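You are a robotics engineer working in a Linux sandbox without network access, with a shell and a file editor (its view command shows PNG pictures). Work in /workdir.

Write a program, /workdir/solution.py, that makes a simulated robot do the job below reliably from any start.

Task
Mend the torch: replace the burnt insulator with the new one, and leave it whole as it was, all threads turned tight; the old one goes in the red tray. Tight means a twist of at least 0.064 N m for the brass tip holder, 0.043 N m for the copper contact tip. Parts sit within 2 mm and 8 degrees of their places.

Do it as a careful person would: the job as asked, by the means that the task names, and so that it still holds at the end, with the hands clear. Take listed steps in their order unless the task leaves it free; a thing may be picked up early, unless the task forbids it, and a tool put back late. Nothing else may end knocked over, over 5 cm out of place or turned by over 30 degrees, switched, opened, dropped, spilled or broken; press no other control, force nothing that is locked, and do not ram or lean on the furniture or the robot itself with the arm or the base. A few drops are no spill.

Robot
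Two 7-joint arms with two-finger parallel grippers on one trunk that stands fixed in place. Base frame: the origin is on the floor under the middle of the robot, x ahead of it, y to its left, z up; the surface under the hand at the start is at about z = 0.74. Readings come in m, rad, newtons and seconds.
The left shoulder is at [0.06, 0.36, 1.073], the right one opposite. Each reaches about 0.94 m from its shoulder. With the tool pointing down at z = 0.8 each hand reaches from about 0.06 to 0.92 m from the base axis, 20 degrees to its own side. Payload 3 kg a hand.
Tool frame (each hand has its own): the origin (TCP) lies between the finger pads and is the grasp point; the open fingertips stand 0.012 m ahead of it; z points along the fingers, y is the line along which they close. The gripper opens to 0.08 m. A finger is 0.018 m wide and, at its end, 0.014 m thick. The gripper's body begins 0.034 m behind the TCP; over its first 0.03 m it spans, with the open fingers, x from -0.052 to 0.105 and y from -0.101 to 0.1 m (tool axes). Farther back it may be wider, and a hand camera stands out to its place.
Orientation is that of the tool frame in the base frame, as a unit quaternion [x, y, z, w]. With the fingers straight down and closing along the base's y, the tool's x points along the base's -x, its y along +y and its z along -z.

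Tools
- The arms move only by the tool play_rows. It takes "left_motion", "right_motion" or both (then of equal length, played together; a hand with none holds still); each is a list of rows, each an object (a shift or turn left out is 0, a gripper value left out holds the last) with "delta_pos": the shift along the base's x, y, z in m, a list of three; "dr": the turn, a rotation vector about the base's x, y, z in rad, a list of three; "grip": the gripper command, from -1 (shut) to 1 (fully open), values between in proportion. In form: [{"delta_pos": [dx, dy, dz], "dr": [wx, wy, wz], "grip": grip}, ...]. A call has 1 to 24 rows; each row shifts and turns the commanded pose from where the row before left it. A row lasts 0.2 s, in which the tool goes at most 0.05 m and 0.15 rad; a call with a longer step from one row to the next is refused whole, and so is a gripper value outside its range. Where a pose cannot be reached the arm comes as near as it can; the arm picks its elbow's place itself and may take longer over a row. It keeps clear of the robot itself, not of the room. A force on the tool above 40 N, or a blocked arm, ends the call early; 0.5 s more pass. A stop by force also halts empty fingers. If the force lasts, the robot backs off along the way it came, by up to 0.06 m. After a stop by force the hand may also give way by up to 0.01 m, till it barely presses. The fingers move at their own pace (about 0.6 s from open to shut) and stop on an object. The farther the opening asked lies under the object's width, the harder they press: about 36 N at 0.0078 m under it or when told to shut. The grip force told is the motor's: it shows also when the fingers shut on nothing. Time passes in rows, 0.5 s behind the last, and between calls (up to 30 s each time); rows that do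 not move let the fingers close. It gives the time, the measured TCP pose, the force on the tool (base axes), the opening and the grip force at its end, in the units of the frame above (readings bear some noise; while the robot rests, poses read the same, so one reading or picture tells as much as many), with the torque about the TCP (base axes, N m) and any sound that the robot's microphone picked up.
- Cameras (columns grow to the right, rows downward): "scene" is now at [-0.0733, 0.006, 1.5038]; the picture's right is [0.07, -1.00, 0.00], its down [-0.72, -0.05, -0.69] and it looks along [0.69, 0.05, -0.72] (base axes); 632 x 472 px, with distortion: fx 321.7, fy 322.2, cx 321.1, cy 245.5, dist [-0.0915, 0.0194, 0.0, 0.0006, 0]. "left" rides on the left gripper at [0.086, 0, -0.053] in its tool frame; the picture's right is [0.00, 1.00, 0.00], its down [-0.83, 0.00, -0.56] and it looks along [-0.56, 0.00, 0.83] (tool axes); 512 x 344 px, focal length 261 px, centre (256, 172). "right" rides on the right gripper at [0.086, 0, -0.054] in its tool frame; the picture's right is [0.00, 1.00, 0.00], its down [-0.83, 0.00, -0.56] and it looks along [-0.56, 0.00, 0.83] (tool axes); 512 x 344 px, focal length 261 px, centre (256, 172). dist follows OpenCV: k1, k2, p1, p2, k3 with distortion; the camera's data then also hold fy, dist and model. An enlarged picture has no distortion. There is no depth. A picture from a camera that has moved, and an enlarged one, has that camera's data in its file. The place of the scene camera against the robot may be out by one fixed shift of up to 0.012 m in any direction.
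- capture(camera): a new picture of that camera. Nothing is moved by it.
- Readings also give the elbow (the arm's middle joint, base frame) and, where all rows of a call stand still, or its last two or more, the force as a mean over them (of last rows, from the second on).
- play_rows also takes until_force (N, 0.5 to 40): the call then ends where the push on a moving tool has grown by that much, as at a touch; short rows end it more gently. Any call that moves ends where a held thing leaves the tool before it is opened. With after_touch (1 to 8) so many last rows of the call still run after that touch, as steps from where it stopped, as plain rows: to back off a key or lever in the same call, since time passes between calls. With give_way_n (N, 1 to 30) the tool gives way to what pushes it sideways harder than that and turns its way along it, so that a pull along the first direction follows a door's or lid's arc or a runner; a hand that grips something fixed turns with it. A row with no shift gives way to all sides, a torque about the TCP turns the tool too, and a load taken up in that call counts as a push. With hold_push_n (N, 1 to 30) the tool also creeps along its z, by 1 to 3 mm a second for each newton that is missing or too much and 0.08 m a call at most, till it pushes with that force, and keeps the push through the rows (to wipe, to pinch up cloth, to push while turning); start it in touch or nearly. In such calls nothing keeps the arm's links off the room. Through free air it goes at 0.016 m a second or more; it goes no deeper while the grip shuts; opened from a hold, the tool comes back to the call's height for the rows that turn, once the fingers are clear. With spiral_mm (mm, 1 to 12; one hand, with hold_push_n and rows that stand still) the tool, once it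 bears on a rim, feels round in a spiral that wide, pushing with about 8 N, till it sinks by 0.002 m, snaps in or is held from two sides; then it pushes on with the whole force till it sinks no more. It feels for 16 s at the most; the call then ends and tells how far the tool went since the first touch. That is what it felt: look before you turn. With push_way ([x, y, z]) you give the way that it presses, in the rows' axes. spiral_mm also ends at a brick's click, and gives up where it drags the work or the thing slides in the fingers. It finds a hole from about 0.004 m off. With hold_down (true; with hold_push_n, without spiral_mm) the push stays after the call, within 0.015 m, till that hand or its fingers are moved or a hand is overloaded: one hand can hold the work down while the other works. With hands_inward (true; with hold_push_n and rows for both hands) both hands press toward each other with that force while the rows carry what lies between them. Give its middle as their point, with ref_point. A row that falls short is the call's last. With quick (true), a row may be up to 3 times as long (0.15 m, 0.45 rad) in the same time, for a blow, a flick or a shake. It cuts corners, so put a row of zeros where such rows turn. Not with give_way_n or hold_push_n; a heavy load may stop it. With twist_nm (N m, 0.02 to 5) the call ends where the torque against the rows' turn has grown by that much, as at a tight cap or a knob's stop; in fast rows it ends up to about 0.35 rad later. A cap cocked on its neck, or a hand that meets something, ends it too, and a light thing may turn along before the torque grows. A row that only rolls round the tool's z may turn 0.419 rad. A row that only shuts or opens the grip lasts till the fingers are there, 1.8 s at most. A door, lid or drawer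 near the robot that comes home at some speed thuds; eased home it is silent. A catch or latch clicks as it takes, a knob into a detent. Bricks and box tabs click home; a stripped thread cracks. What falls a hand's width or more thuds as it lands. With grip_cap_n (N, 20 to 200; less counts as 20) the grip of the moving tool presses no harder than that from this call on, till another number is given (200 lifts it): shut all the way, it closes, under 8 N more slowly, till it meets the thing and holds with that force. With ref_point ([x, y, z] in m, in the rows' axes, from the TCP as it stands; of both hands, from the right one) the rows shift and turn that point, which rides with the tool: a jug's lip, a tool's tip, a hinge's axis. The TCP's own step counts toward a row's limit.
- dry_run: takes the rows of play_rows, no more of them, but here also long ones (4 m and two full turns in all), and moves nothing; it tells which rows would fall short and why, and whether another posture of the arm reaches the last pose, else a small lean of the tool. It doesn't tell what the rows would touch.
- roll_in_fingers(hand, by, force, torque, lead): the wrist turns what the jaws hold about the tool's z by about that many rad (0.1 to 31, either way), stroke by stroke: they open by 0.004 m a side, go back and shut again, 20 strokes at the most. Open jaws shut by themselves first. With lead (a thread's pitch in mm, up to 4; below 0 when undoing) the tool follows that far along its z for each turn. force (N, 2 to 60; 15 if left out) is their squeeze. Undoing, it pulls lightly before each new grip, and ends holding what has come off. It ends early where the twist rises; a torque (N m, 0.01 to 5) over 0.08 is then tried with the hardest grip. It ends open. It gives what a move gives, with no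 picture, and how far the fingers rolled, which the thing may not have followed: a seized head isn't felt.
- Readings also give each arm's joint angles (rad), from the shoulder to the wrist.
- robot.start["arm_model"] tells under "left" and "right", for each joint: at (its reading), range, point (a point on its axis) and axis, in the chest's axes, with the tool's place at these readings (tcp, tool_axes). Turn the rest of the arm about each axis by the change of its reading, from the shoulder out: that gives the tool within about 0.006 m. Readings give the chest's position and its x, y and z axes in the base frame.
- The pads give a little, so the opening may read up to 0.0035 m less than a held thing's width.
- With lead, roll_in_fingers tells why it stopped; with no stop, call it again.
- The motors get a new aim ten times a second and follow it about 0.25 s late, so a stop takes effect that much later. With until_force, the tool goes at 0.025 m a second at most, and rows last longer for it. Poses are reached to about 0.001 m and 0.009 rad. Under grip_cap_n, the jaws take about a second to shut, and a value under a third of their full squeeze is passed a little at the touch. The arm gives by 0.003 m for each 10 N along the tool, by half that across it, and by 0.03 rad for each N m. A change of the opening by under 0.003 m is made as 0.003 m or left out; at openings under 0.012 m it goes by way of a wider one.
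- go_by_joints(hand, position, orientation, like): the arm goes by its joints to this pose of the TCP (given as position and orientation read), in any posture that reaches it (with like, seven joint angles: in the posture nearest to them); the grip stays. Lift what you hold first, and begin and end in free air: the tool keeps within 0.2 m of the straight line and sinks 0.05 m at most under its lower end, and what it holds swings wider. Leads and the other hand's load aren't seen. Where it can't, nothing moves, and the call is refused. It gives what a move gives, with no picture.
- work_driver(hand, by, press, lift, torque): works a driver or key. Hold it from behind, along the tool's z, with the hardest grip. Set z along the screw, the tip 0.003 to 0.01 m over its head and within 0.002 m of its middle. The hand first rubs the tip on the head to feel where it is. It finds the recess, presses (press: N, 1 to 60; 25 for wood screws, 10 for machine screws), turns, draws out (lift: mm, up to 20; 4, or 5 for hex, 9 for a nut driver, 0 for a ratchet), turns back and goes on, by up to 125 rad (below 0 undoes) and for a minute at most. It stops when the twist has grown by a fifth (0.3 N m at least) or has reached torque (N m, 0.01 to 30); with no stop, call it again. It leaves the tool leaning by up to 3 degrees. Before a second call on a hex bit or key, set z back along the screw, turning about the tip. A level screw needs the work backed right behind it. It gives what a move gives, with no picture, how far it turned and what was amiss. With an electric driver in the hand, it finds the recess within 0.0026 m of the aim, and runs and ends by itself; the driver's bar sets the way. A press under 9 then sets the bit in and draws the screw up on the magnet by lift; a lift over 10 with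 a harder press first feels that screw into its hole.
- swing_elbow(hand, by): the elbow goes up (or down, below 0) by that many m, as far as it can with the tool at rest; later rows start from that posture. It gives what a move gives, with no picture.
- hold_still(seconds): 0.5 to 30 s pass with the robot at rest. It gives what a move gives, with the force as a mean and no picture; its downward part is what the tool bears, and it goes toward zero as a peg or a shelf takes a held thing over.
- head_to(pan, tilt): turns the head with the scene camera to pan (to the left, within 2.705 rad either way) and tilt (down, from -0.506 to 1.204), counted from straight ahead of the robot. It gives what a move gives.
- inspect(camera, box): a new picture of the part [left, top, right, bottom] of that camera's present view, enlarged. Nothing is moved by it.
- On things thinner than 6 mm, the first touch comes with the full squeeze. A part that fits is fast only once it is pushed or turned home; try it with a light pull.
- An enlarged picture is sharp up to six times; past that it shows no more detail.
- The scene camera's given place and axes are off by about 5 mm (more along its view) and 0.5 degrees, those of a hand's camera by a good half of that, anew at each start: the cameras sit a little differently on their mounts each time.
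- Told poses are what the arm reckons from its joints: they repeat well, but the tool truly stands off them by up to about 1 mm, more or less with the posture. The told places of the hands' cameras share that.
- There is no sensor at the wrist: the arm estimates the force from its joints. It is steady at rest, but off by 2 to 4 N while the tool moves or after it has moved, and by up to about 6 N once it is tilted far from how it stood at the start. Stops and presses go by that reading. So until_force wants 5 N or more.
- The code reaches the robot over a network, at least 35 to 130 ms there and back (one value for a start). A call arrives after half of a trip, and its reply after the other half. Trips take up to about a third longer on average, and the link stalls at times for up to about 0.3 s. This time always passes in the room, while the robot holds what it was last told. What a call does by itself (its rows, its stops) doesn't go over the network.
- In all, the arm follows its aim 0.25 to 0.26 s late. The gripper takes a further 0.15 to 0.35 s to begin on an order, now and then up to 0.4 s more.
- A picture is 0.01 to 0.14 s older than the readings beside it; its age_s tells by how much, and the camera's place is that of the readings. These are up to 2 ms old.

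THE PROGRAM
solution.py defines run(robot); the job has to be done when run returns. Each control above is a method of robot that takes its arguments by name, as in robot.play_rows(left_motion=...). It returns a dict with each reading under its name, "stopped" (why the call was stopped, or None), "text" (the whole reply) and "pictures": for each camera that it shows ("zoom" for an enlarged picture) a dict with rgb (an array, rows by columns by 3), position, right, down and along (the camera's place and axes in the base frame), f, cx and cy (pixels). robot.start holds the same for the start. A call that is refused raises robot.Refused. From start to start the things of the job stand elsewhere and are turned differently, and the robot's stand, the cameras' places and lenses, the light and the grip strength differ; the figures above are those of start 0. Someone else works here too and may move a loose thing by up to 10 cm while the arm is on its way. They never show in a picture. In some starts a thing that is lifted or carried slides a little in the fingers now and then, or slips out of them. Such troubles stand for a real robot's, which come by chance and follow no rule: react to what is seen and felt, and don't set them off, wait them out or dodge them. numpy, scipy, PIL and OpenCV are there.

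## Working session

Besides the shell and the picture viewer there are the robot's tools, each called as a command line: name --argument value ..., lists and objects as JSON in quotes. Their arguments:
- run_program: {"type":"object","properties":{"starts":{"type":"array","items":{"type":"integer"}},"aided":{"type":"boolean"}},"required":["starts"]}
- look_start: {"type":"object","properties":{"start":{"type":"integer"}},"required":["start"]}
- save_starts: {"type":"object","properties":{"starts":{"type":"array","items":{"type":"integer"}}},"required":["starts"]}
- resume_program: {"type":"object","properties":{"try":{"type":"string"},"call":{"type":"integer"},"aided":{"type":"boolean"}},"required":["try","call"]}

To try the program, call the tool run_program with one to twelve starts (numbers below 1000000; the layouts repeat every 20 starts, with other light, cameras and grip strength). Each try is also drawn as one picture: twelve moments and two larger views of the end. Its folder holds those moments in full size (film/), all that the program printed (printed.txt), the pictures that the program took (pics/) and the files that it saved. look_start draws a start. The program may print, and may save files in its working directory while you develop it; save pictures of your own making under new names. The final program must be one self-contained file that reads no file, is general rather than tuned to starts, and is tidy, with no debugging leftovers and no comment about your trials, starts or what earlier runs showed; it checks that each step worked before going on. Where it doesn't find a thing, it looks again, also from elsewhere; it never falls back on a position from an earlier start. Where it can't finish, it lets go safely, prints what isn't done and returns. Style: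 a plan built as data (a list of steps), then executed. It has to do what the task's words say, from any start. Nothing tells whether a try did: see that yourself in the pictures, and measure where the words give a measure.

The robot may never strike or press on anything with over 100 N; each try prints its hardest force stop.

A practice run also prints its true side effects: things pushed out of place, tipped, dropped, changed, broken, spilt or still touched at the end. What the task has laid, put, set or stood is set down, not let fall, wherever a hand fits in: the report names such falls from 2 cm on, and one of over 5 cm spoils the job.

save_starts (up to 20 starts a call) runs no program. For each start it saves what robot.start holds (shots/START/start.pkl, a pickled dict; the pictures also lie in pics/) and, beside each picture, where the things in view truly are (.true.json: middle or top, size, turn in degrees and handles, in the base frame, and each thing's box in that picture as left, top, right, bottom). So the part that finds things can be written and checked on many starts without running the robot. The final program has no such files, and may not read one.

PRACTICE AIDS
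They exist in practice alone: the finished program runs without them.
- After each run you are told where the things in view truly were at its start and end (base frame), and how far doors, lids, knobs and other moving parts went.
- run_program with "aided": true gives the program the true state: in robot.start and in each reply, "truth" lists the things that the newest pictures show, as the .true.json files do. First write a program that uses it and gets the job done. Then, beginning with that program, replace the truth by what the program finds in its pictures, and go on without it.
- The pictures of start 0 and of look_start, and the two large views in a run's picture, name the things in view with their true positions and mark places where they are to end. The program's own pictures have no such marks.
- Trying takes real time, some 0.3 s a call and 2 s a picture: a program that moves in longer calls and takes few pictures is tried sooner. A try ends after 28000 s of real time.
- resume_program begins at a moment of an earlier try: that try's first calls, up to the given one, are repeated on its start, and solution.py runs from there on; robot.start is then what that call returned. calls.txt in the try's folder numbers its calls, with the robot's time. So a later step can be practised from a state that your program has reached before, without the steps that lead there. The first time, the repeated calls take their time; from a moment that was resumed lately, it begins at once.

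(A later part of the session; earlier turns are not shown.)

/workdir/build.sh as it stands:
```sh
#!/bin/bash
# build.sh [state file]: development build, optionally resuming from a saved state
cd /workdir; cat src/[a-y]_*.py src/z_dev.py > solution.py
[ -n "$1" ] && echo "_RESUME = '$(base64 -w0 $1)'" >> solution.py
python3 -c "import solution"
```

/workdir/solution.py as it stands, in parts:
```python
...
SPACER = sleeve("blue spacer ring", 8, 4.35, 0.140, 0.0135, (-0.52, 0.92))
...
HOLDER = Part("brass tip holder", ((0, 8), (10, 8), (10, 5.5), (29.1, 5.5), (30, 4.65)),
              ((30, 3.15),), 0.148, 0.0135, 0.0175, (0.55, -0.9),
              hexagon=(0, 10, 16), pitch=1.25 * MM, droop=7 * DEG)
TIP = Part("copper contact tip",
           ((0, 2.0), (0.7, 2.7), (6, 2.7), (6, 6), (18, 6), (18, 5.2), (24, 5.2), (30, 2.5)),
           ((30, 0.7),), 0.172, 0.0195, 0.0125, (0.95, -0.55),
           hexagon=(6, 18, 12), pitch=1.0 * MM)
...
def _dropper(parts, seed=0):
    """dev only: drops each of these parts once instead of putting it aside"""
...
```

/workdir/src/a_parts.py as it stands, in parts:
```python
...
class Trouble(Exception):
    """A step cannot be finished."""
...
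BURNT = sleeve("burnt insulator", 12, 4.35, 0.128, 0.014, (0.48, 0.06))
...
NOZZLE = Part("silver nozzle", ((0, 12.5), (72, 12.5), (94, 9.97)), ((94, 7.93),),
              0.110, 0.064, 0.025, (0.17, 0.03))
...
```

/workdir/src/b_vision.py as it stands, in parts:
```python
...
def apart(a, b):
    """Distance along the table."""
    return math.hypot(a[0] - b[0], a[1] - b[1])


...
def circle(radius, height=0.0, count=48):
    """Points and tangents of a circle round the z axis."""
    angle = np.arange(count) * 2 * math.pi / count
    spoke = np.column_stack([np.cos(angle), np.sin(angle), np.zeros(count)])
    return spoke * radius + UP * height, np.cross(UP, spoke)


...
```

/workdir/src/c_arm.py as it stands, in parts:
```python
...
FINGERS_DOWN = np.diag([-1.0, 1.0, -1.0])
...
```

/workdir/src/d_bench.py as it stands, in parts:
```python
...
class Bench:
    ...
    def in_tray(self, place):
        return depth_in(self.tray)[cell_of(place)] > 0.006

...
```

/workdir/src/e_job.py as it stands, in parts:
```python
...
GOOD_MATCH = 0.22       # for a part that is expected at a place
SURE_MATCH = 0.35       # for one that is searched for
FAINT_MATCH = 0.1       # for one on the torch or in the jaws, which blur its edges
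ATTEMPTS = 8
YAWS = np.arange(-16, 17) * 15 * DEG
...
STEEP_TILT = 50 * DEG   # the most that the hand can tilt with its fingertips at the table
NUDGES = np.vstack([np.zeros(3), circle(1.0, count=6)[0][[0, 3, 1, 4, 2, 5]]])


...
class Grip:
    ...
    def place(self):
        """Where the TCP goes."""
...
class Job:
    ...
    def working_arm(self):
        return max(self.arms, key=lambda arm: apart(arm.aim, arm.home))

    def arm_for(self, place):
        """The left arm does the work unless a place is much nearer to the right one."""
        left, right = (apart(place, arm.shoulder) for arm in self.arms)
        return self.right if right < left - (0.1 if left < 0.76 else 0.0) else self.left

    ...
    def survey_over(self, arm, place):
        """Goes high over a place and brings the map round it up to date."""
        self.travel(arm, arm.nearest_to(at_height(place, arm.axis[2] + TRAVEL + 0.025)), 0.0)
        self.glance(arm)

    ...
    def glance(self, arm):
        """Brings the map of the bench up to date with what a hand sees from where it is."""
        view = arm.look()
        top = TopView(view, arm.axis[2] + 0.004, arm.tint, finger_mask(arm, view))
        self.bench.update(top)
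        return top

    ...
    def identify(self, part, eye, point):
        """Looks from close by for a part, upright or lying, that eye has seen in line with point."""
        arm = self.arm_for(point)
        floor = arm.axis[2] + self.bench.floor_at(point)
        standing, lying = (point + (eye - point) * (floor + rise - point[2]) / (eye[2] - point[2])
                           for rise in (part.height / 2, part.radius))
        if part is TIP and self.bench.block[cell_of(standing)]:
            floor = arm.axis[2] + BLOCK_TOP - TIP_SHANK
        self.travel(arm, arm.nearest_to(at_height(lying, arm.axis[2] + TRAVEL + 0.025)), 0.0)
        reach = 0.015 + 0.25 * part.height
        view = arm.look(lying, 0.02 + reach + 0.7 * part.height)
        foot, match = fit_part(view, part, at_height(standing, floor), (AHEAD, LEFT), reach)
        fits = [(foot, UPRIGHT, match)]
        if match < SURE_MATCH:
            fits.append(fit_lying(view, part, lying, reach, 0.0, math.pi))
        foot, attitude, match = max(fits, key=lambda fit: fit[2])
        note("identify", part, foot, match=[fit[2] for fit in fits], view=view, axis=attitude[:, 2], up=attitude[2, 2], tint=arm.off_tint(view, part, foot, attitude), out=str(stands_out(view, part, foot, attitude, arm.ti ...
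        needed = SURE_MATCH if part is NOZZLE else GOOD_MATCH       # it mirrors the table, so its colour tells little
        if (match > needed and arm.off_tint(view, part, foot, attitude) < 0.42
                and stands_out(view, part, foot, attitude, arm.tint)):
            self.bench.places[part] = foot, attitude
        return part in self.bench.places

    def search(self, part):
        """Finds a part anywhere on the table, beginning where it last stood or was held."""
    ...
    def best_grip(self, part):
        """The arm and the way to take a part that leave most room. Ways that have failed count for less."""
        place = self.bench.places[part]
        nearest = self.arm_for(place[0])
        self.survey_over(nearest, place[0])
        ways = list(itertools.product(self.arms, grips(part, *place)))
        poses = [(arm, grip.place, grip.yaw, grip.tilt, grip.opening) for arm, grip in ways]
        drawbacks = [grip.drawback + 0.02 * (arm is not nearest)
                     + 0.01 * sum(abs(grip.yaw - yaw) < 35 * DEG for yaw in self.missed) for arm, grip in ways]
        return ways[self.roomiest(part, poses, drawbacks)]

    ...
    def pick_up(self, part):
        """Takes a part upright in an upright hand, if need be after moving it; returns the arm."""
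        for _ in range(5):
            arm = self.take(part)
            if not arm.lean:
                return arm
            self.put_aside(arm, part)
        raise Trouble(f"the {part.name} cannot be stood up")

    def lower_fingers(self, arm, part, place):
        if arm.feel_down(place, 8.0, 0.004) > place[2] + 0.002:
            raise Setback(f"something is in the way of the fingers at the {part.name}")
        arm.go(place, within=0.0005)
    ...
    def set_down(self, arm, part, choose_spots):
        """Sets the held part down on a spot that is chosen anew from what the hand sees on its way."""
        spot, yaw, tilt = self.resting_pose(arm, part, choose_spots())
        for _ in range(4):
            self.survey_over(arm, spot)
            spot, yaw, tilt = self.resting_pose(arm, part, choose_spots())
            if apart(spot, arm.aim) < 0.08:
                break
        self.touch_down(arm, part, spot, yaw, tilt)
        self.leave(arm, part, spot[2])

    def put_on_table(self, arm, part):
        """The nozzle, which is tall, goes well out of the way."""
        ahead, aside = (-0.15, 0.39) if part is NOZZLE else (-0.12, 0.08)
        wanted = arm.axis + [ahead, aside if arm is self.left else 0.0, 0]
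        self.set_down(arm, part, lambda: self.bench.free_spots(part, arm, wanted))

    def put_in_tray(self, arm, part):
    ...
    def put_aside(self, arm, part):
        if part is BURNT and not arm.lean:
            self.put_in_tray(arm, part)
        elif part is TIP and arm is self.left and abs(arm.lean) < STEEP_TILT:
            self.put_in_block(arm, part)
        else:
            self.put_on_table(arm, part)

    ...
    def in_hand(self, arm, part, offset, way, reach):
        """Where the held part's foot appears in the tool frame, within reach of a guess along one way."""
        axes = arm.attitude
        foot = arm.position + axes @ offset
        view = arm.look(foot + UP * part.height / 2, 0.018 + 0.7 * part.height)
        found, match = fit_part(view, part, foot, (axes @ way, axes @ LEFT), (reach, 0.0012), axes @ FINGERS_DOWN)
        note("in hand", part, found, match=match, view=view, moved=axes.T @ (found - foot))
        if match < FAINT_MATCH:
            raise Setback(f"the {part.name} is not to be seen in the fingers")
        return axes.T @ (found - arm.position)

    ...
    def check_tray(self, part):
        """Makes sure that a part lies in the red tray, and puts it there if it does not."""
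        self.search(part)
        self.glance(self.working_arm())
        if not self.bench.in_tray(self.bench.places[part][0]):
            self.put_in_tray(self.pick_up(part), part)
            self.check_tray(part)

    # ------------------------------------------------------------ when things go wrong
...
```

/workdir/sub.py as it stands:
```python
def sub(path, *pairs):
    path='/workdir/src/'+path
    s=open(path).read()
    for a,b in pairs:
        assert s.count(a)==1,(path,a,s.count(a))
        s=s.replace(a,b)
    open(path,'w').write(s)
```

```bash
cd /workdir && cat runs/052_start63/stops.txt | cut -c1-220 | grep -v "push on the tool has grown" | head; echo; cat runs/052_start63/stops.txt | cut -c1-160 | tail -8; grep -n "def circle" -A6 src/b_vision.py; tail -32 runs/052_start63/log.txt | cut -c1-200
```

```text
110 5.0 stopped in row 2 (left hand): the force on the tool changed by as much as was asked; the commanded pose now lies on the row's line, as far along as the tool got
112 5.0 stopped in row 3 (left hand): the force on the tool changed by as much as was asked; the commanded pose now lies on the row's line, as far along as the tool got
142 5.0 stopped in row 3 (left hand): the force on the tool changed by as much as was asked; the commanded pose now lies on the row's line, as far along as the tool got
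144 5.0 stopped in row 2 (left hand): the force on the tool changed by as much as was asked; the commanded pose now lies on the row's line, as far along as the tool got
174 5.0 stopped in row 3 (left hand): the force on the tool changed by as much as was asked; the commanded pose now lies on the row's line, as far along as the tool got
176 5.0 stopped in row 3 (left hand): the force on the tool changed by as much as was asked; the commanded pose now lies on the row's line, as far along as the tool got
258 5.0 stopped in row 15 (left hand): the force on the tool changed by as much as was asked; the commanded pose now lies on the row's line, as far along as the tool got
260 5.0 stopped in row 3 (left hand): the force on the tool changed by as much as was asked; the commanded pose now lies on the row's line, as far along as the tool got
268 5.0 stopped in row 4 (left hand): the force on the tool changed by as much as was asked; the commanded pose now lies on the row's line, as far along as the tool got
270 5.0 stopped in row 3 (left hand): the force on the tool changed by as much as was asked; the commanded pose now lies on the row's line, as far along as the tool got

841 5.0 stopped in row 13 (left hand): the force on the tool changed by as much as was asked; the commanded pose now lies on the row's line, as far along as the
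843 5.0 stopped in row 3 (left hand): the force on the tool changed by as much as was asked; the commanded pose now lies on the row's line, as far along as the 
849 5.0 stopped in row 4 (left hand): the force on the tool changed by as much as was asked; the commanded pose now lies on the row's line, as far along as the 
851 5.0 stopped in row 2 (left hand): the force on the tool changed by as much as was asked; the commanded pose now lies on the row's line, as far along as the 
882 5.0 stopped in row 3 (left hand): the force on the tool changed by as much as was asked; the commanded pose now lies on the row's line, as far along as the 
884 5.0 stopped in row 4 (left hand): the force on the tool changed by as much as was asked; the commanded pose now lies on the row's line, as far along as the 
991 7.0 stopped in row 9 (left hand): the force on the tool changed by as much as was asked; the commanded pose now lies on the row's line, as far along as the 
993 7.0 stopped in row 4 (left hand): the force on the tool changed by as much as was asked; the commanded pose now lies on the row's line, as far along as the 
108:def circle(radius, height=0.0, count=48):
109-    """Points and tangents of a circle round the z axis."""
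110-    angle = np.arange(count) * 2 * math.pi / count
111-    spoke = np.column_stack([np.cos(angle), np.sin(angle), np.zeros(count)])
112-    return spoke * radius + UP * height, np.cross(UP, spoke)
113-
114-
[885] touch tip @[549.6 71.1 919.1] moved=[-0.08 0.33 2.2 ] force=[0.1 0.2 0.3]
[888] pull tip @[550.6 70.3 938.2] rise=0.1 force=[ 4.2 -1.8 -5. ]
[941] twist tip opening=11.2 mNm=-50.0 grip=28.6
[942] twist tip opening=11.2 mNm=40.0 grip=28.9
[943] twist tip opening=11.2 mNm=80.0 grip=28.5
[944] twist tip opening=11.2 mNm=130.0 grip=29.4
[945] twist tip opening=11.2 mNm=20.0 grip=28.8
[946] twist tip opening=11.2 mNm=20.0 grip=28.8
[947] twist tip opening=11.2 mNm=260.0 grip=29.5
[948] twist tip opening=11.2 mNm=150.0 grip=29.4
[949] twist tip opening=11.2 mNm=190.0 grip=29.5
[950] twist tip opening=11.2 mNm=140.0 grip=28.9
[951] twist tip opening=11.2 mNm=10.0 grip=29.6
[952] twist tip opening=11.2 mNm=160.0 grip=29.3
[958] twist tip opening=12.2 mNm=430.0 grip=29.0
[958] ride tip @[549.9 70.5 912.9] opening=1.0 yaw=-14.0
[961] sight tip @[549.8 71.2 914.3] err=[-0.2 1.2 2.3] tilt=0 yaw=120.0 match=0.36 tint=0.15 moved=[ 0.11 0.46 -1.59]
[963] sight tip @[549.8 71.5 913.7] err=[-0.2 1.5 1.7] tilt=0 yaw=120.0 match=0.45 tint=0.06 moved=[ 0.18 0.73 -2.19]
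== [963] t=1358.8 push the nozzle on
[969] room nozzle @[400. 460.5 804.8] room=22.0 pose=[0. 0.] opening=39.0 arm=left
[973] sight nozzle @[400.3 461.2 740.8] err=[-0.7 1.2 0.8] tilt=0 yaw=-135.0 match=0.48 tint=0.17 moved=[0.29 0.69 0. ]
[976] sight nozzle @[400.4 460.9 740.8] err=[-0.6 0.9 0.8] tilt=0 yaw=-135.0 match=0.53 tint=0.1 moved=[ 0.08 -0.29 0. ]
[979] sight nozzle @[400.8 461. 740.8] err=[-0.2 1. 0.8] tilt=0 yaw=-135.0 match=0.41 tint=0.12 moved=[0.46 0.01 0. ]
[986] in hand nozzle @[550.5 71.4 957.9] err=[0.5 0.4 0.9] tilt=0 yaw=-135.0 match=0.5 moved=[-0. 0.41 -0.06]
[989] probe nozzle @[549.7 70.5 915.8] moved=[ 0.07 -0.21 -3. ] force=[-0.4 0.1 -2.3]
[994] down nozzle @[549.8 70.7 856.4] short=5.6 force=[ 1.6 0. -0.8]
   [995] heard: snap
[995] push nozzle @[549.9 70.8 850.9] short=0.1 force=[-1.4 3.2 13.9]
[999] sight nozzle @[549.7 70.7 851.9] err=[-0.3 0.7 1.9] tilt=0 yaw=-135.0 match=0.56 tint=0.03 moved=[ 0. -0.08 -1.92]
== [999] t=1419.6 check the tray
[1004] identify insula @[ 573.6 -101. 743.8] err=[-0.4 1. -0.2] tilt=0 yaw=-45.0 match=[0.55] up=1.0 tint=0.1 out=True
== [1005] t=1428.5 take the hands away
```

```bash
cd /workdir && grep -v "changed by as much" runs/052_start63/stops.txt | cut -c1-260; for f in runs/05*/stops.txt; do n=$(grep -vc "changed by as much" $f); [ $n -gt 0 ] && echo $f $n && grep -v "changed by as much" $f | cut -c1-200; done; sed -n '990,997p' runs/052_start63/calls.txt | cut -c1-200
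```

```text
608 7.0 stopped in row 7 (left hand): the force on the tool passed its limit at 40 N (the readings are from after the stop); the commanded pose is now the measured one
runs/050_start1014/stops.txt 1
293 5.0 stopped in row 13 (left hand): the force on the tool passed its limit at 40 N (the readings are from after the stop); the commanded pose is now the measured one
runs/052_start63/stops.txt 1
608 7.0 stopped in row 7 (left hand): the force on the tool passed its limit at 40 N (the readings are from after the stop); the commanded pose is now the measured one
990 1405.0 s play_rows
991 1407.3 s play_rows
992 1408.3 s play_rows
993 1409.7 s play_rows
994 1410.6 s play_rows
995 1416.0 s play_rows
996 1416.7 s play_rows
997 1417.7 s play_rows
```

```bash
cd /workdir && grep -n -E "^\[(59[0-9]|60[0-9]|61[0-9]|62[0-9])\]|== \[(5|6)" runs/052_start63/log.txt | cut -c1-200; echo; grep -n -E "^ *\[(28[0-9]|29[0-9]|30[0-9])\]|== \[(2|3)" runs/050_start1014/log.txt | cut -c1-200; sed -n '604,612p' runs/052_start63/joints.txt | cut -c1-100; grep -E "^29[0-6] " runs/050_start1014/joints.txt | cut -c1-100
```

```text
4:== [55] t=72.9 map the bench
6:== [66] t=85.2 pull off the nozzle
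93:== [520] t=769.4 put the burnt insulator in the tray
98:== [545] t=810.7 fit the new insulator
107:== [579] t=856.5 fit the spacer
111:[594] sight ring @[384.8 181.4 740.8] match=0.61 tint=0.13 moved=[0.18 0.28 0. ]
112:[602] in hand ring @[550.6 70.7 910.4] match=0.49 moved=[ 0. -0.07 -0.21]
113:[607] probe ring @[549.4 70.7 891.7] moved=[-0.27 -0.02 -3.1 ] force=[-0.9 -1.4 -0.1]
114:[611] down ring @[549.9 70.8 881. ] short=0.2 force=[-0.4 -0.9 -1.3]
115:[616] sight ring @[549.9 70.9 881.1] match=0.51 tint=0.04 moved=[ 0.21 0.12 -2.76]
116:== [616] t=905.4 screw the tip holder tight
117:[620] room holder @[386.9 120.3 754.3] room=22.0 pose=[0. 0.] opening=31.5 arm=left
118:[624] sight holder @[387.5 120.5 740.8] match=0.58 tint=0.1 moved=[0.53 0.21 0. ]
119:[627] sight holder @[387.7 120.3 740.8] match=0.62 tint=0.1 moved=[ 0.24 -0.16 0. ]

2:== [2] t=5.5 find the torch
32:== [206] t=303.9 unscrew the tip holder
43:== [276] t=412.1 lift off the spacer
44:[281] sight ring @[649.7 69. 880.2] err=[-1.3 -1. 0.2] tilt=0 yaw=-90.0 match=0.53 tint=0.15 moved=[-0. -0.45 -6.28]
45:[287] room ring @[510.1 97.8 753.3] room=22.0 pose=[30. 0.]
46:[290] room ring @[510.1 97.8 753.3] room=22.0 pose=[30. 0.]
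47:[299] sight ring @[510.8 97.3 739.5] err=[-0.2 -0.7 -0.5] tilt=0 yaw=-62.0 match=0.63 tint=0.13 moved=[0.39 0.02 0. ]
48:== [299] t=443.9 put the burnt insulator in the tray
49:[305] sight insula @[649.1 69.2 868. ] err=[-0.9 -0.8 -0. ] tilt=0 yaw=-92.0 match=0.27 tint=0.02 moved=[ -0. -0.35 -12.24]
53:== [322] t=483.8 fit the new insulator
62:== [358] t=539.1 fit the spacer
71:== [392] t=584.3 screw the tip holder tight
714 play_rows 0.5496 0.0704 0.9021 2.433 -1.14 -1.696 2.047 -1.227 1.274 -1.885 0.3351 0.4881 1.1959
715 play_rows 0.549 0.0708 0.9477 2.405 -1.096 -1.613 2.035 -1.152 1.332 -1.908 0.3251 0.489 1.2141 
717 play_rows 0.5489 0.0703 1.045 2.377 -1.031 -1.447 1.948 -1.023 1.482 -1.953 0.3089 0.4851 1.2439
718 play_rows 0.3382 0.4641 1.1262 0.696 -1.225 -0.71 2.602 -0.663 1.644 0.234 -0.1171 0.5781 1.239 
719 play_rows 0.3294 0.4805 1.1299 0.634 -1.225 -0.698 2.597 -0.656 1.653 0.293 -0.1309 0.566 1.2391
720 play_rows 0.4295 0.1529 1.0309 1.251 -0.429 -0.717 2.517 -0.332 0.983 0.771 0.0882 0.4481 1.3858
722 play_rows 0.4295 0.1531 1.031 1.251 -0.429 -0.717 2.519 -0.332 0.983 0.771 0.0882 0.4481 1.3858 
723 play_rows 0.4292 0.1532 1.0063 1.55 -0.532 -1.014 2.532 -0.545 0.988 -0.642 0.127 0.4841 1.3672 
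724 play_rows 0.4303 0.1524 1.0052 1.553 -0.531 -1.023 2.534 -0.539 0.977 -0.648 0.128 0.484 1.367 0
291 play_rows 0.5104 0.0978 1.0042 0.421 0.002 0.106 2.251 0.0 0.888 1.049 0.1321 0.318 1.389 0.33 -
292 play_rows 0.5099 0.0973 0.7694 0.452 0.506 0.065 2.29 -0.091 0.346 1.115 0.26 0.2569 1.3089 0.32
293 play_rows 0.5104 0.0973 0.7542 0.457 0.548 0.058 2.276 -0.094 0.319 1.117 0.2689 0.252 1.3 0.33 
294 play_rows 0.5103 0.0973 0.7543 0.457 0.548 0.058 2.276 -0.094 0.319 1.117 0.2689 0.252 1.3 0.329
295 play_rows 0.5104 0.0972 0.7542 0.457 0.548 0.058 2.276 -0.094 0.319 1.117 0.2689 0.252 1.3 0.33 
296 play_rows 0.5105 0.0972 0.7542 0.457 0.548 0.058 2.276 -0.094 0.319 1.117 0.2689 0.252 1.3 0.33 
```

```bash
cd /workdir && cat > /tmp/p.py <<'E'
from sub import sub
sub('e_job.py',
("""        needed = SURE_MATCH if part is NOZZLE else GOOD_MATCH       # it mirrors the table, so its colour tells little
""",
"""        needed = GOOD_MATCH if part.hexagon else SURE_MATCH       # plain round shapes are easily mistaken
"""),
("""NUDGES = np.vstack([np.zeros(3), circle(1.0, count=6)[0][[0, 3, 1, 4, 2, 5]]])
""",
"""NUDGES = np.vstack([np.zeros(3), circle(1.0, count=6)[0][[0, 3, 1, 4, 2, 5]], circle(2.0, count=8)[0]])
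"""),
("ATTEMPTS = 8", "ATTEMPTS = 10"),
("""        nearest = self.arm_for(place[0])
        self.survey_over(nearest, place[0])
""",
"""        for_tray = part is BURNT and apart(place[0], self.right.shoulder) < 0.72
        nearest = self.right if for_tray else self.arm_for(place[0])
        self.survey_over(nearest, place[0])
"""),
("""        wanted = arm.axis + [ahead, aside if arm is self.left else 0.0, 0]
""",
"""        wanted = arm.axis + [ahead, aside if arm is self.left and part is not BURNT else 0.0, 0]
"""),
("""        if part is BURNT and not arm.lean:
            self.put_in_tray(arm, part)
""",
"""        \"\"\"The tray is on the right arm's side and the block on the left arm's.\"\"\"
        if part is BURNT and arm is self.right and not arm.lean:
            self.put_in_tray(arm, part)
"""),
("""            self.put_aside(arm, part)
        else:
            self.put_aside(self.pick_up(part), part)
""",
"""            self.put_aside(arm, part)
        elif part is BURNT:
            self.check_tray(part)
        else:
            self.put_aside(self.pick_up(part), part)
"""),
("""        self.search(part)
        self.glance(self.working_arm())
        if not self.bench.in_tray(self.bench.places[part][0]):
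            self.put_in_tray(self.pick_up(part), part)
            self.check_tray(part)
""",
"""        for _ in range(4):
            self.search(part)
            self.glance(self.working_arm())
            if self.bench.in_tray(self.bench.places[part][0]):
                return
            self.put_aside(self.pick_up(part), part)
        raise Trouble(f"the {part.name} cannot be brought to the tray")
"""),
("""(reach, 0.0012), axes @ FINGERS_DOWN)""", """(reach, 0.002), axes @ FINGERS_DOWN)"""),
)
E
python3 /tmp/p.py && cat src/b_vision.py | sed -n 100,271p
```

```text
            xx, xy, yy = np.moveaxis(sample(self.gradient(blur), pixels), -1, 0)
            across = np.maximum(xx * ty * ty - 2 * xy * tx * ty + yy * tx * tx, 0)
            along = np.sqrt(np.maximum(xx + yy - across, 0))
            across = np.sqrt(across)
            scores.append(((across - along) / (across + 0.15)).mean(1))
        return np.concatenate(scores)


def circle(radius, height=0.0, count=48):
    """Points and tangents of a circle round the z axis."""
    angle = np.arange(count) * 2 * math.pi / count
    spoke = np.column_stack([np.cos(angle), np.sin(angle), np.zeros(count)])
    return spoke * radius + UP * height, np.cross(UP, spoke)


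def segment(start, end, spacing=0.9):
    count = max(1, round(np.linalg.norm(end - start) / spacing))
    share = (np.arange(count)[:, None] + 0.5) / count
    return start + share * (end - start), np.tile(unit(end - start), (count, 1))


def joined(edges):
    return tuple(np.vstack(column) for column in zip(*edges))


def round_edges(part, eye):
    """Rims and outlines of a part's round faces, in mm in its own frame."""
    flats = part.hexagon[2] / 2 if part.hexagon else None
    edges = [circle(r, h, max(12, round(r * 6))) for h, r in part.outside + part.bore if r != flats]
    for (h0, r0), (h1, r1) in zip(part.outside, part.outside[1:]):
        if h1 - h0 < 2 or r0 == flats:
            continue
        cosine = (r0 + (r1 - r0) / (h1 - h0) * (eye[2] - h0)) / max(math.hypot(*eye[:2]), 1e-6)
        for side in (-1, 1) if abs(cosine) < 1 else ():
            angle = math.atan2(eye[1], eye[0]) + side * math.acos(cosine)
            spoke = np.array([math.cos(angle), math.sin(angle), 0])
            edges.append(segment(spoke * r0 + UP * h0, spoke * r1 + UP * h1, max(0.9, (h1 - h0) / 30)))
    return edges


def hexagon_edges(part, spin):
    """Edges of a part's hexagon with a corner at the angle spin, in mm in its own frame."""
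    low, high, flats = part.hexagon
    corners = [turned(UP, spin + k * 60 * DEG) @ AHEAD * flats / math.sqrt(3) for k in range(7)]
    edges = []
    for a, b in zip(corners, corners[1:]):
        edges += [segment(a + UP * h, b + UP * h) for h in (low, high)]
        edges.append(segment(a + UP * low, a + UP * high))
    return edges


def outline(part, foot, attitude, eye, spin=None):
    """The edges of a part that can be seen from eye; its hexagon too, if spin is given."""
    eye = attitude.T @ (eye - foot) / MM
    edges = round_edges(part, eye) + ([] if spin is None else hexagon_edges(part, spin))
    points, tangents = joined(edges)
    steps = np.geomspace(0.3, 100, 50)[:, None]
    ray = points[:, None] + unit(eye - points)[:, None] * steps
    radius, height = np.hypot(ray[..., 0], ray[..., 1]), ray[..., 2]
    heights, radii = zip(*part.outside)
    solid = radius < np.interp(height, heights, radii, left=0, right=0) - 0.05
    solid &= radius > np.interp(height, *zip(*part.bore)) + 0.05
    seen = ~solid.any(1)
    return foot + points[seen] @ attitude.T * MM, tangents[seen] @ attitude.T


def best_shift(view, edges, ways, reach, tries=3):
    """The shift, up to reach along each of ways, that lays edges best on the picture.

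    Returns the shift and the match. A way along the line of sight may be longer than a unit.
    """
    ways = np.array(ways)
    pixel = np.linalg.norm(edges[0].mean(0) - view.eye) / view.focal[0]
    ticks = [np.linspace(-r, r, 2 * math.ceil(r / (2.5 * pixel)) + 1) for r in np.broadcast_to(reach, len(ways))]
    grid = np.stack(np.meshgrid(*ticks), -1).reshape(-1, len(ways))
    scores = view.edge_match(edges, grid @ ways, 2.5)
    results = []
    for _ in range(tries):
        seed = grid[scores.argmax()]
        scores[np.linalg.norm(grid - seed, axis=1) < 4 * pixel] = -1
        simplex = np.vstack([np.zeros(len(ways)), 1.5 * np.eye(len(ways))])
        best = minimize(lambda x: -view.edge_match(edges, (seed + x * pixel)[None] @ ways, 1.5)[0], simplex[0],
                        method="Nelder-Mead", options={"initial_simplex": simplex, "xatol": 0.05})
        results.append((-best.fun, (seed + best.x * pixel) @ ways))
    match, shift = max(results, key=lambda result: result[0])
    return shift, match


def fit_part(view, part, foot, ways, reach, attitude=UPRIGHT):
    """Where a part's foot is, within reach of a guess, and how well its edges match there."""
    match = 0.0
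    for near in (reach, np.minimum(reach, 0.3 * MM)):
        points, tangents = outline(part, foot, attitude, view.eye)
        shown = view.shows(points)
        if shown.sum() < 20:
            return foot, 0.0
        shift, match = best_shift(view, (points[shown], tangents[shown]), ways, near)
        foot = foot + shift
    return foot, match


def fit_lying(view, part, middle, reach, heading, spread):
    """The foot and attitude of a part on its side with its top near a heading, and the match."""
    step = 6 * DEG if part is not NOZZLE else 4 * DEG
    for _ in range(2):
        fits = []
        for angle in heading + np.arange(-spread, spread + step / 2, step):
            attitude = turned(UP, angle) @ turned(LEFT, 90 * DEG + part.droop)
            foot = middle - attitude[:, 2] * part.height / 2
            points, tangents = outline(part, foot, attitude, view.eye, 30 * DEG if part.hexagon else None)
            broadside = abs(tangents @ unit(middle - view.eye)) < 0.7
            shift, match = best_shift(view, (points[broadside], tangents[broadside]), (AHEAD, LEFT), reach, tries=1)
            fits.append((match, angle, middle + shift, foot + shift, attitude))
        match, heading, middle, foot, attitude = max(fits, key=lambda fit: fit[0])
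        reach, spread, step = 0.002, step, step / 4
    return foot, attitude, match


def crossing(sightings):
    """Where some (eye, point) lines of sight meet. Bearings count far more than elevations."""
    normal, right = np.zeros((3, 3)), np.zeros(3)
    for eye, point in sightings:
        level = unit(np.cross(point - eye, UP))
        steep = unit(np.cross(level, point - eye))
        weights = np.outer(level, level) + 0.02 * np.outer(steep, steep)
        normal, right = normal + weights, right + weights @ point
    return np.linalg.solve(normal, right)


def fit_spin(view, part, foot):
    """The angle (0 to 60 degrees) at which an upright part's hexagon has a corner."""
    spins = np.arange(60) * DEG
    matches = [view.edge_match(outline(part, foot, UPRIGHT, view.eye, spin), np.zeros((1, 3)), 2.5)[0]
               for spin in spins]
    return spins[np.argmax(matches)]


def fit_circles(view, centre, radii, ways, reach):
    """Where the middle of some level, concentric circles is, and how well they match."""
    points, tangents = joined([circle(radius) for radius in radii])
    shift, match = best_shift(view, (centre + points, tangents), ways, reach)
    return centre + shift, match


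def tint_of(view, part, foot, attitude=UPRIGHT):
    """The colour on the side of a part that faces the camera."""
    heights = np.linspace(0.2, 0.8, 7) * part.height / MM
    rings = [circle(np.interp(h, *zip(*part.outside)) * MM, h * MM, 24) for h in heights]
    points, tangents = joined(rings)
    points, normals = foot + points @ attitude.T, np.cross(tangents, UP) @ attitude.T
    facing = (normals * unit(view.eye - points)).sum(1)
    chosen = points[facing > 0.6 * facing.max()]
    return np.median(sample(view.tints(), view.pixel(chosen)[None])[0], axis=0)


def body_points(part, foot, attitude=UPRIGHT, margin=0.0):
    return foot + np.vstack([circle(r * MM + margin, h * MM + math.copysign(margin, h - 1), 16)[0]
                             for h, r in part.outside]) @ attitude.T


def hull_of(pixels, shape):
    """A mask of the convex patch round some (column, row) pixels."""
    return cv2.fillConvexPoly(np.zeros(shape, np.uint8), cv2.convexHull(pixels.astype(np.int32)), 1) > 0


def stands_out(view, part, foot, attitude, table_tint):
    """Tells whether a part's colour ends at its outline, as it does not on a larger thing of that colour."""
    tints = view.tints() - table_tint
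    inner, outer = (hull_of(view.pixel(body_points(part, foot, attitude, margin)), tints.shape[:2])
                    for margin in (0.002, 0.004))
    alike = np.linalg.norm(tints[outer & ~inner] - part.tint, axis=1) < 0.4 * np.linalg.norm(part.tint)
    return alike.sum() <= 0.1 * alike.size
```

```bash
cd /workdir && python3 - <<'E'
from sub import sub
sub('e_job.py', ("(reach, 0.002), axes @ FINGERS_DOWN)", "(reach, 0.0012), axes @ FINGERS_DOWN)"))
E
tail -12 runs/052_start67/solution.py; tail -3 runs/052_start62/solution.py; for s in 60 61 62 63 64 65 66 67; do echo $s $(grep -h DROPPED runs/052_start$s/log.txt | cut -c1-90 | tr '\n' ' '); tail -n 3 runs/052_start$s/printed.txt | cut -c1-150; done
```

```text
    return ways
def take(job, part):
    lying = not is_upright(job.bench.places[part][1])
    arm = _take(job, part)
    if lying: _forced.add(part)
    return arm
Job.take = take
_run2 = run
def run(robot):
    k = int(abs(robot.start['left_position'][0]) * 1e4) % 2
    _dropper([NOZZLE, DIFFUSER, SPACER] if k else [TIP, HOLDER, BURNT])
    _run2(robot)
    k = int(abs(robot.start['left_position'][0]) * 1e4) % 2
    _dropper([NOZZLE, DIFFUSER, SPACER] if k else [TIP, HOLDER, BURNT])
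    _run2(robot)
60 DROPPED [('silver noz', [0.386, 0.325, 0.753], 131.0, 90)] DROPPED [('white gas ', [0.423, 0.144, 0.749], 17.0, 90)] DROPPED [('blue space', [0.466, 0.185, 0.744], 121.0, 180)]
Trying again: the white gas diffuser is no longer where it stood.
The torch is mended.
calls 1093 time 1570.1 real 1071
61 DROPPED [('copper con', [0.475, 0.179, 0.746], 32.0, 90)] DROPPED [('brass tip ', [0.656, -0.006, 0.748], -82.0, 99)]
Trying again: the right arm does not reach [0.44 0.19 1.  ].
The torch is mended.
calls 932 time 1331.0 real 875
62 DROPPED [('silver noz', [0.441, 0.203, 0.753], -141.0, 90)] DROPPED [('white gas ', [0.388, 0.13, 0.75], -174.0, 180)] DROPPED [('blue space', [0.38, 0.04, 0.997], -151.0, 80)]
Trying again: something is in the way of the fingers at the blue spacer ring.
Stopped: the left arm was stopped: stopped in row 8 (left hand): the force on the tool passed its limit at 40 N (the readings are from after the stop)
calls 487 time 735.1 real 470
63 DROPPED [('silver noz', [0.432, 0.418, 0.753], -88.0, 90)] DROPPED [('white gas ', [0.406, 0.156, 0.749], 174.0, 90)] DROPPED [('blue space', [0.55, 0.07, 0.884], -90.0, 0)]
Trying again: the copper contact tip has slid in the fingers.
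The torch is mended.
calls 1007 time 1433.0 real 979
64 DROPPED [('copper con', [0.522, 0.289, 0.746], -90.0, 90)]
Trying again: something is in the way of the fingers at the copper contact tip.
Stopped: too many setbacks. Not done: unscrew the contact tip; lift off the diffuser; unscrew the tip holder; lift off the spacer; put the burnt insul
calls 257 time 401.2 real 251
65 DROPPED [('silver noz', [0.439, 0.416, 0.753], -116.0, 90)] DROPPED [('white gas ', [0.32, 0.081, 0.749], 134.0, 90)] DROPPED [('blue space', [0.55, 0.12, 0.884], -90.0, 0)]
Trying again: the brass tip holder is no longer where it stood.
The torch is mended.
calls 938 time 1358.4 real 885
66 DROPPED [('silver noz', [0.369, 0.301, 0.753], 142.0, 90)] DROPPED [('white gas ', [0.512, 0.049, 0.749], 171.0, 90)]
Trying again: dropped on purpose.
Stopped: there is no room for the hand at the white gas diffuser. Not done: lift off the diffuser; unscrew the tip holder; lift off the spacer; put th
calls 320 time 496.2 real 336
67 DROPPED [('copper con', [0.432, 0.015, 0.746], -79.0, 90)] DROPPED [('brass tip ', [0.379, -0.267, 0.748], 40.0, 100)] DROPPED [('burnt insu', [0.411, 0.153, 0.749], 67.0, 90)]
Stopped: there is no room for the hand at the burnt insulator. Not done: put the burnt insulator in the tray; fit the new insulator; fit the spacer; s
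While withdrawing: there is no room for the hand at the burnt insulator.
calls 603 time 935.3 real 616
```

```bash
cd /workdir && sed -n '8,60p' runs/052_start64/log.txt | cut -c1-220; tail -32 runs/052_start64/solution.py | head -24
```

```text
   [77] heard: pop
[78] room nozzle @[400.1 510.2 804.8] room=22.0 pose=[0. 0.] opening=39.0 arm=left
[82] room nozzle @[400.1 510.2 804.8] room=22.0 pose=[0. 0.] opening=39.0 arm=left
[92] sight nozzle @[400.1 510.3 741.2] err=[0.1 0.3 1.2] tilt=0 yaw=-89.0 match=0.51 tint=0.05 moved=[-0.51 0.11 0. ]
== [92] t=128.9 unscrew the contact tip
[97] sight tip @[550.8 120.8 913.5] err=[0.8 0.8 1.5] tilt=0 yaw=-90.0 match=0.37 tint=0.17 moved=[ 0. -0. -2.67]
[107] pull tip @[550.4 120.2 933.7] rise=0.0 force=[ 1.4 -3.3 -5.7]
[117] pull tip @[550. 120.1 934.4] rise=0.1 force=[-1.9 -2.1 -5.7]
[125] pull tip @[550. 120.2 935.5] rise=0.0 force=[ 1. -5. -5.4]
[135] pull tip @[550.4 120.4 936.8] rise=0.1 force=[ 0.4 -1.5 -10. ]
[145] pull tip @[550.1 120.1 936.4] rise=0.0 force=[-2.2 -0.8 -5.1]
[153] pull tip @[550.9 120.8 941.4] rise=3.9 force=[0.8 0.4 0.3]
   [158] heard: thud
DROPPED [('copper con', [0.522, 0.289, 0.746], -90.0, 90)]
[160] SLIP why=dropped on purpose
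[165] identify tip @[537.9 289. 747.2] err=[0.9 0. 1.2] tilt=90 yaw=-90.0 match=[0.26 0.38] up=0.0 tint=0.13 out=True
[167] room tip @[522.9 289. 754.7] room=-9.7 pose=[-90. 0.] opening=44.0 arm=left
[171] lying tip @[538. 289.7 747.2] err=[1. 0.7 1.2] tilt=90 yaw=-90.0 match=0.32 tint=0.0 heading=-180.0
[174] SLIP why=something is in the way of the fingers at the copper contact tip
[178] identify tip @[537.4 289.2 747.2] err=[0.4 0.2 1.2] tilt=90 yaw=-90.0 match=[0.26 0.37] up=0.0 tint=0.12 out=True
[181] room tip @[522.4 289.2 754.7] room=-9.7 pose=[-90. 0.] opening=44.0 arm=left
[185] lying tip @[538.1 289.5 747.2] err=[1.1 0.5 1.2] tilt=90 yaw=-90.0 match=0.32 tint=0.02 heading=-180.0
[188] SLIP why=something is in the way of the fingers at the copper contact tip
[192] identify tip @[537.7 289.4 747.2] err=[0.7 0.4 1.2] tilt=90 yaw=-90.0 match=[0.26 0.39] up=0.0 tint=0.12 out=True
[194] room tip @[522.7 289.4 754.7] room=-9.7 pose=[-90. 0.] opening=44.0 arm=left
[198] lying tip @[538. 289.6 747.2] err=[1. 0.6 1.2] tilt=90 yaw=-90.0 match=0.33 tint=0.07 heading=-180.0
[201] SLIP why=something is in the way of the fingers at the copper contact tip
[205] identify tip @[537.6 289.4 747.2] err=[0.6 0.4 1.2] tilt=90 yaw=-90.0 match=[0.26 0.4 ] up=0.0 tint=0.12 out=True
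[207] room tip @[522.6 289.4 754.7] room=-9.7 pose=[-90. 0.] opening=44.0 arm=left
[211] lying tip @[538. 289.6 747.2] err=[1. 0.6 1.2] tilt=90 yaw=-90.0 match=0.33 tint=0.01 heading=-180.0
[214] SLIP why=something is in the way of the fingers at the copper contact tip
[219] identify tip @[537.7 289.4 747.2] err=[0.7 0.4 1.2] tilt=90 yaw=-90.0 match=[0.26 0.38] up=0.0 tint=0.12 out=True
[221] room tip @[522.7 289.4 754.7] room=-9.7 pose=[-90. 0.] opening=44.0 arm=left
[225] lying tip @[538.1 289.3 747.2] err=[1.1 0.3 1.2] tilt=90 yaw=-90.0 match=0.32 tint=0.03 heading=-180.0
[228] SLIP why=something is in the way of the fingers at the copper contact tip
[233] identify tip @[537.7 288.9 747.2] err=[ 0.7 -0.1 1.2] tilt=90 yaw=-90.0 match=[0.27 0.38] up=0.0 tint=0.13 out=True
[235] room tip @[522.7 288.9 754.7] room=-9.7 pose=[-90. 0.] opening=44.0 arm=left
[239] lying tip @[538. 289.7 747.2] err=[1. 0.7 1.2] tilt=90 yaw=-90.0 match=0.33 tint=0.05 heading=-180.0
[242] SLIP why=something is in the way of the fingers at the copper contact tip
[246] identify tip @[537.7 289.2 747.2] err=[0.7 0.2 1.2] tilt=90 yaw=-90.0 match=[0.26 0.38] up=0.0 tint=0.13 out=True
[248] room tip @[522.7 289.2 754.7] room=-9.7 pose=[-90. 0.] opening=44.0 arm=left
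[252] lying tip @[538. 289.3 747.2] err=[1. 0.3 1.2] tilt=90 yaw=-90.0 match=0.32 tint=0.06 heading=-180.0
[255] SLIP why=something is in the way of the fingers at the copper contact tip
        init = Job.__init__
        def resumed(self, r):
            init(self, r)
            for a in ('left', 'right'): vars(getattr(self, a)).update(st[a])
            if 'stack' in st['job']: st['bench']['stack'] = st['job'].pop('stack')
            if 'standing' in st['bench']: st['bench']['places'] = {p: (f, UPRIGHT) for p, f in st['bench'].pop('standing').items()}
            vars(self).update(st['job']); self.missed = []
            self.bench = Bench(st['bench']['axis'], st['bench']['heading']); vars(self.bench).update(st['bench'])
        Job.__init__ = resumed
        PLAN = PLAN[[p[0] for p in PLAN].index(st['title']):]
        if _EXP: PLAN = (('experiment', _EXP, ()),)
    try:
        _run(spy)
    finally:
        print('calls', spy.n, 'time', spy.t, 'real', round(_tm.time() - t0))
_plain_grips = grips; _forced = set(); _take = Job.take
def grips(part, foot, attitude):
    ways = _plain_grips(part, foot, attitude)
    if not is_upright(attitude) and part not in _forced:
        ways = [w if w.slant else replace(w, drawback=0.2) for w in ways]
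    return ways
def take(job, part):
    lying = not is_upright(job.bench.places[part][1])
    arm = _take(job, part)
```

```bash
cd /workdir && tail -25 runs/052_start62/log.txt | cut -c1-220; ls runs/052_start64/pics | tail -12
```

```text
== [395] t=581.5 lift off the spacer
[401] sight ring @[549.9 -79. 880.7] err=[-1.1 1. 0.7] tilt=0 yaw=-90.0 match=0.45 tint=0.13 moved=[ 0. 0.56 -5.95]
   [413] heard: thud
DROPPED [('blue space', [0.38, 0.04, 0.997], -151.0, 80)]
[415] SLIP why=dropped on purpose
[423] identify ring @[487.9 -44.8 743.7] match=[0.68] up=1.0 tint=1.27 out=True
[427] identify ring @[516.3 542.9 748.7] match=[0.11 0.29] up=0.0 tint=0.23 out=True
[429] room ring @[520.2 542.5 753.2] room=-16.3 pose=[-94.5 0. ] opening=22.0 arm=left
[434] lying ring @[512.3 544.9 748.7] match=0.35 tint=1.12 heading=-1.5
[434] SLIP why=the blue spacer ring is no longer where it was
[440] identify ring @[524.2 542.7 748.7] match=[0.11 0.3 ] up=0.0 tint=0.18 out=True
[442] room ring @[520.2 542.9 753.2] room=-15.5 pose=[-93. 0.] opening=22.0 arm=left
[446] lying ring @[527.6 544. 748.7] match=0.41 tint=0.43 heading=177.0
[449] SLIP why=something is in the way of the fingers at the blue spacer ring
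[454] identify ring @[515.3 542.5 748.7] match=[0.11 0.31] up=0.0 tint=0.19 out=True
[456] room ring @[519.3 542.3 753.2] room=-15.5 pose=[-93. 0.] opening=22.0 arm=left
[460] lying ring @[512.1 542.9 748.7] match=0.34 tint=1.03 heading=1.5
[460] SLIP why=the blue spacer ring is no longer where it was
[465] identify ring @[523.6 542.9 748.7] match=[0.1 0.31] up=0.0 tint=0.15 out=True
[467] room ring @[519.6 543.1 753.2] room=-15.5 pose=[-91.5 0. ] opening=22.0 arm=left
[471] lying ring @[527.1 544.5 748.7] match=0.44 tint=0.15 heading=-180.0
[474] SLIP why=something is in the way of the fingers at the blue spacer ring
[480] identify ring @[523.5 543. 748.7] match=[0.1 0.3] up=0.0 tint=0.17 out=True
[482] room ring @[519.5 543.1 753.2] room=-15.6 pose=[-91.5 0. ] opening=22.0 arm=left
   [485] STOP stopped in row 8 (left hand): the force on the tool passed its limit at 40 N (the readings are from after the stop); the commanded pose is n
271_zoom.json
271_zoom.png
273_left.json
273_left.png
277_zoom.json
277_zoom.png
285_zoom.json
285_zoom.png
287_left.json
287_left.png
291_zoom.json
291_zoom.png
```

```bash
cd /workdir && ./build.sh && cat >> solution.py <<'E'
_run2 = run
def run(robot):
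    k = int(abs(robot.start['left_position'][0]) * 1e4) % 2
    _dropper([NOZZLE, SPACER, BURNT] if k else [TIP, HOLDER, BURNT])
    _run2(robot)
E
python3 -c "import solution"
```

```text
(no output)
```

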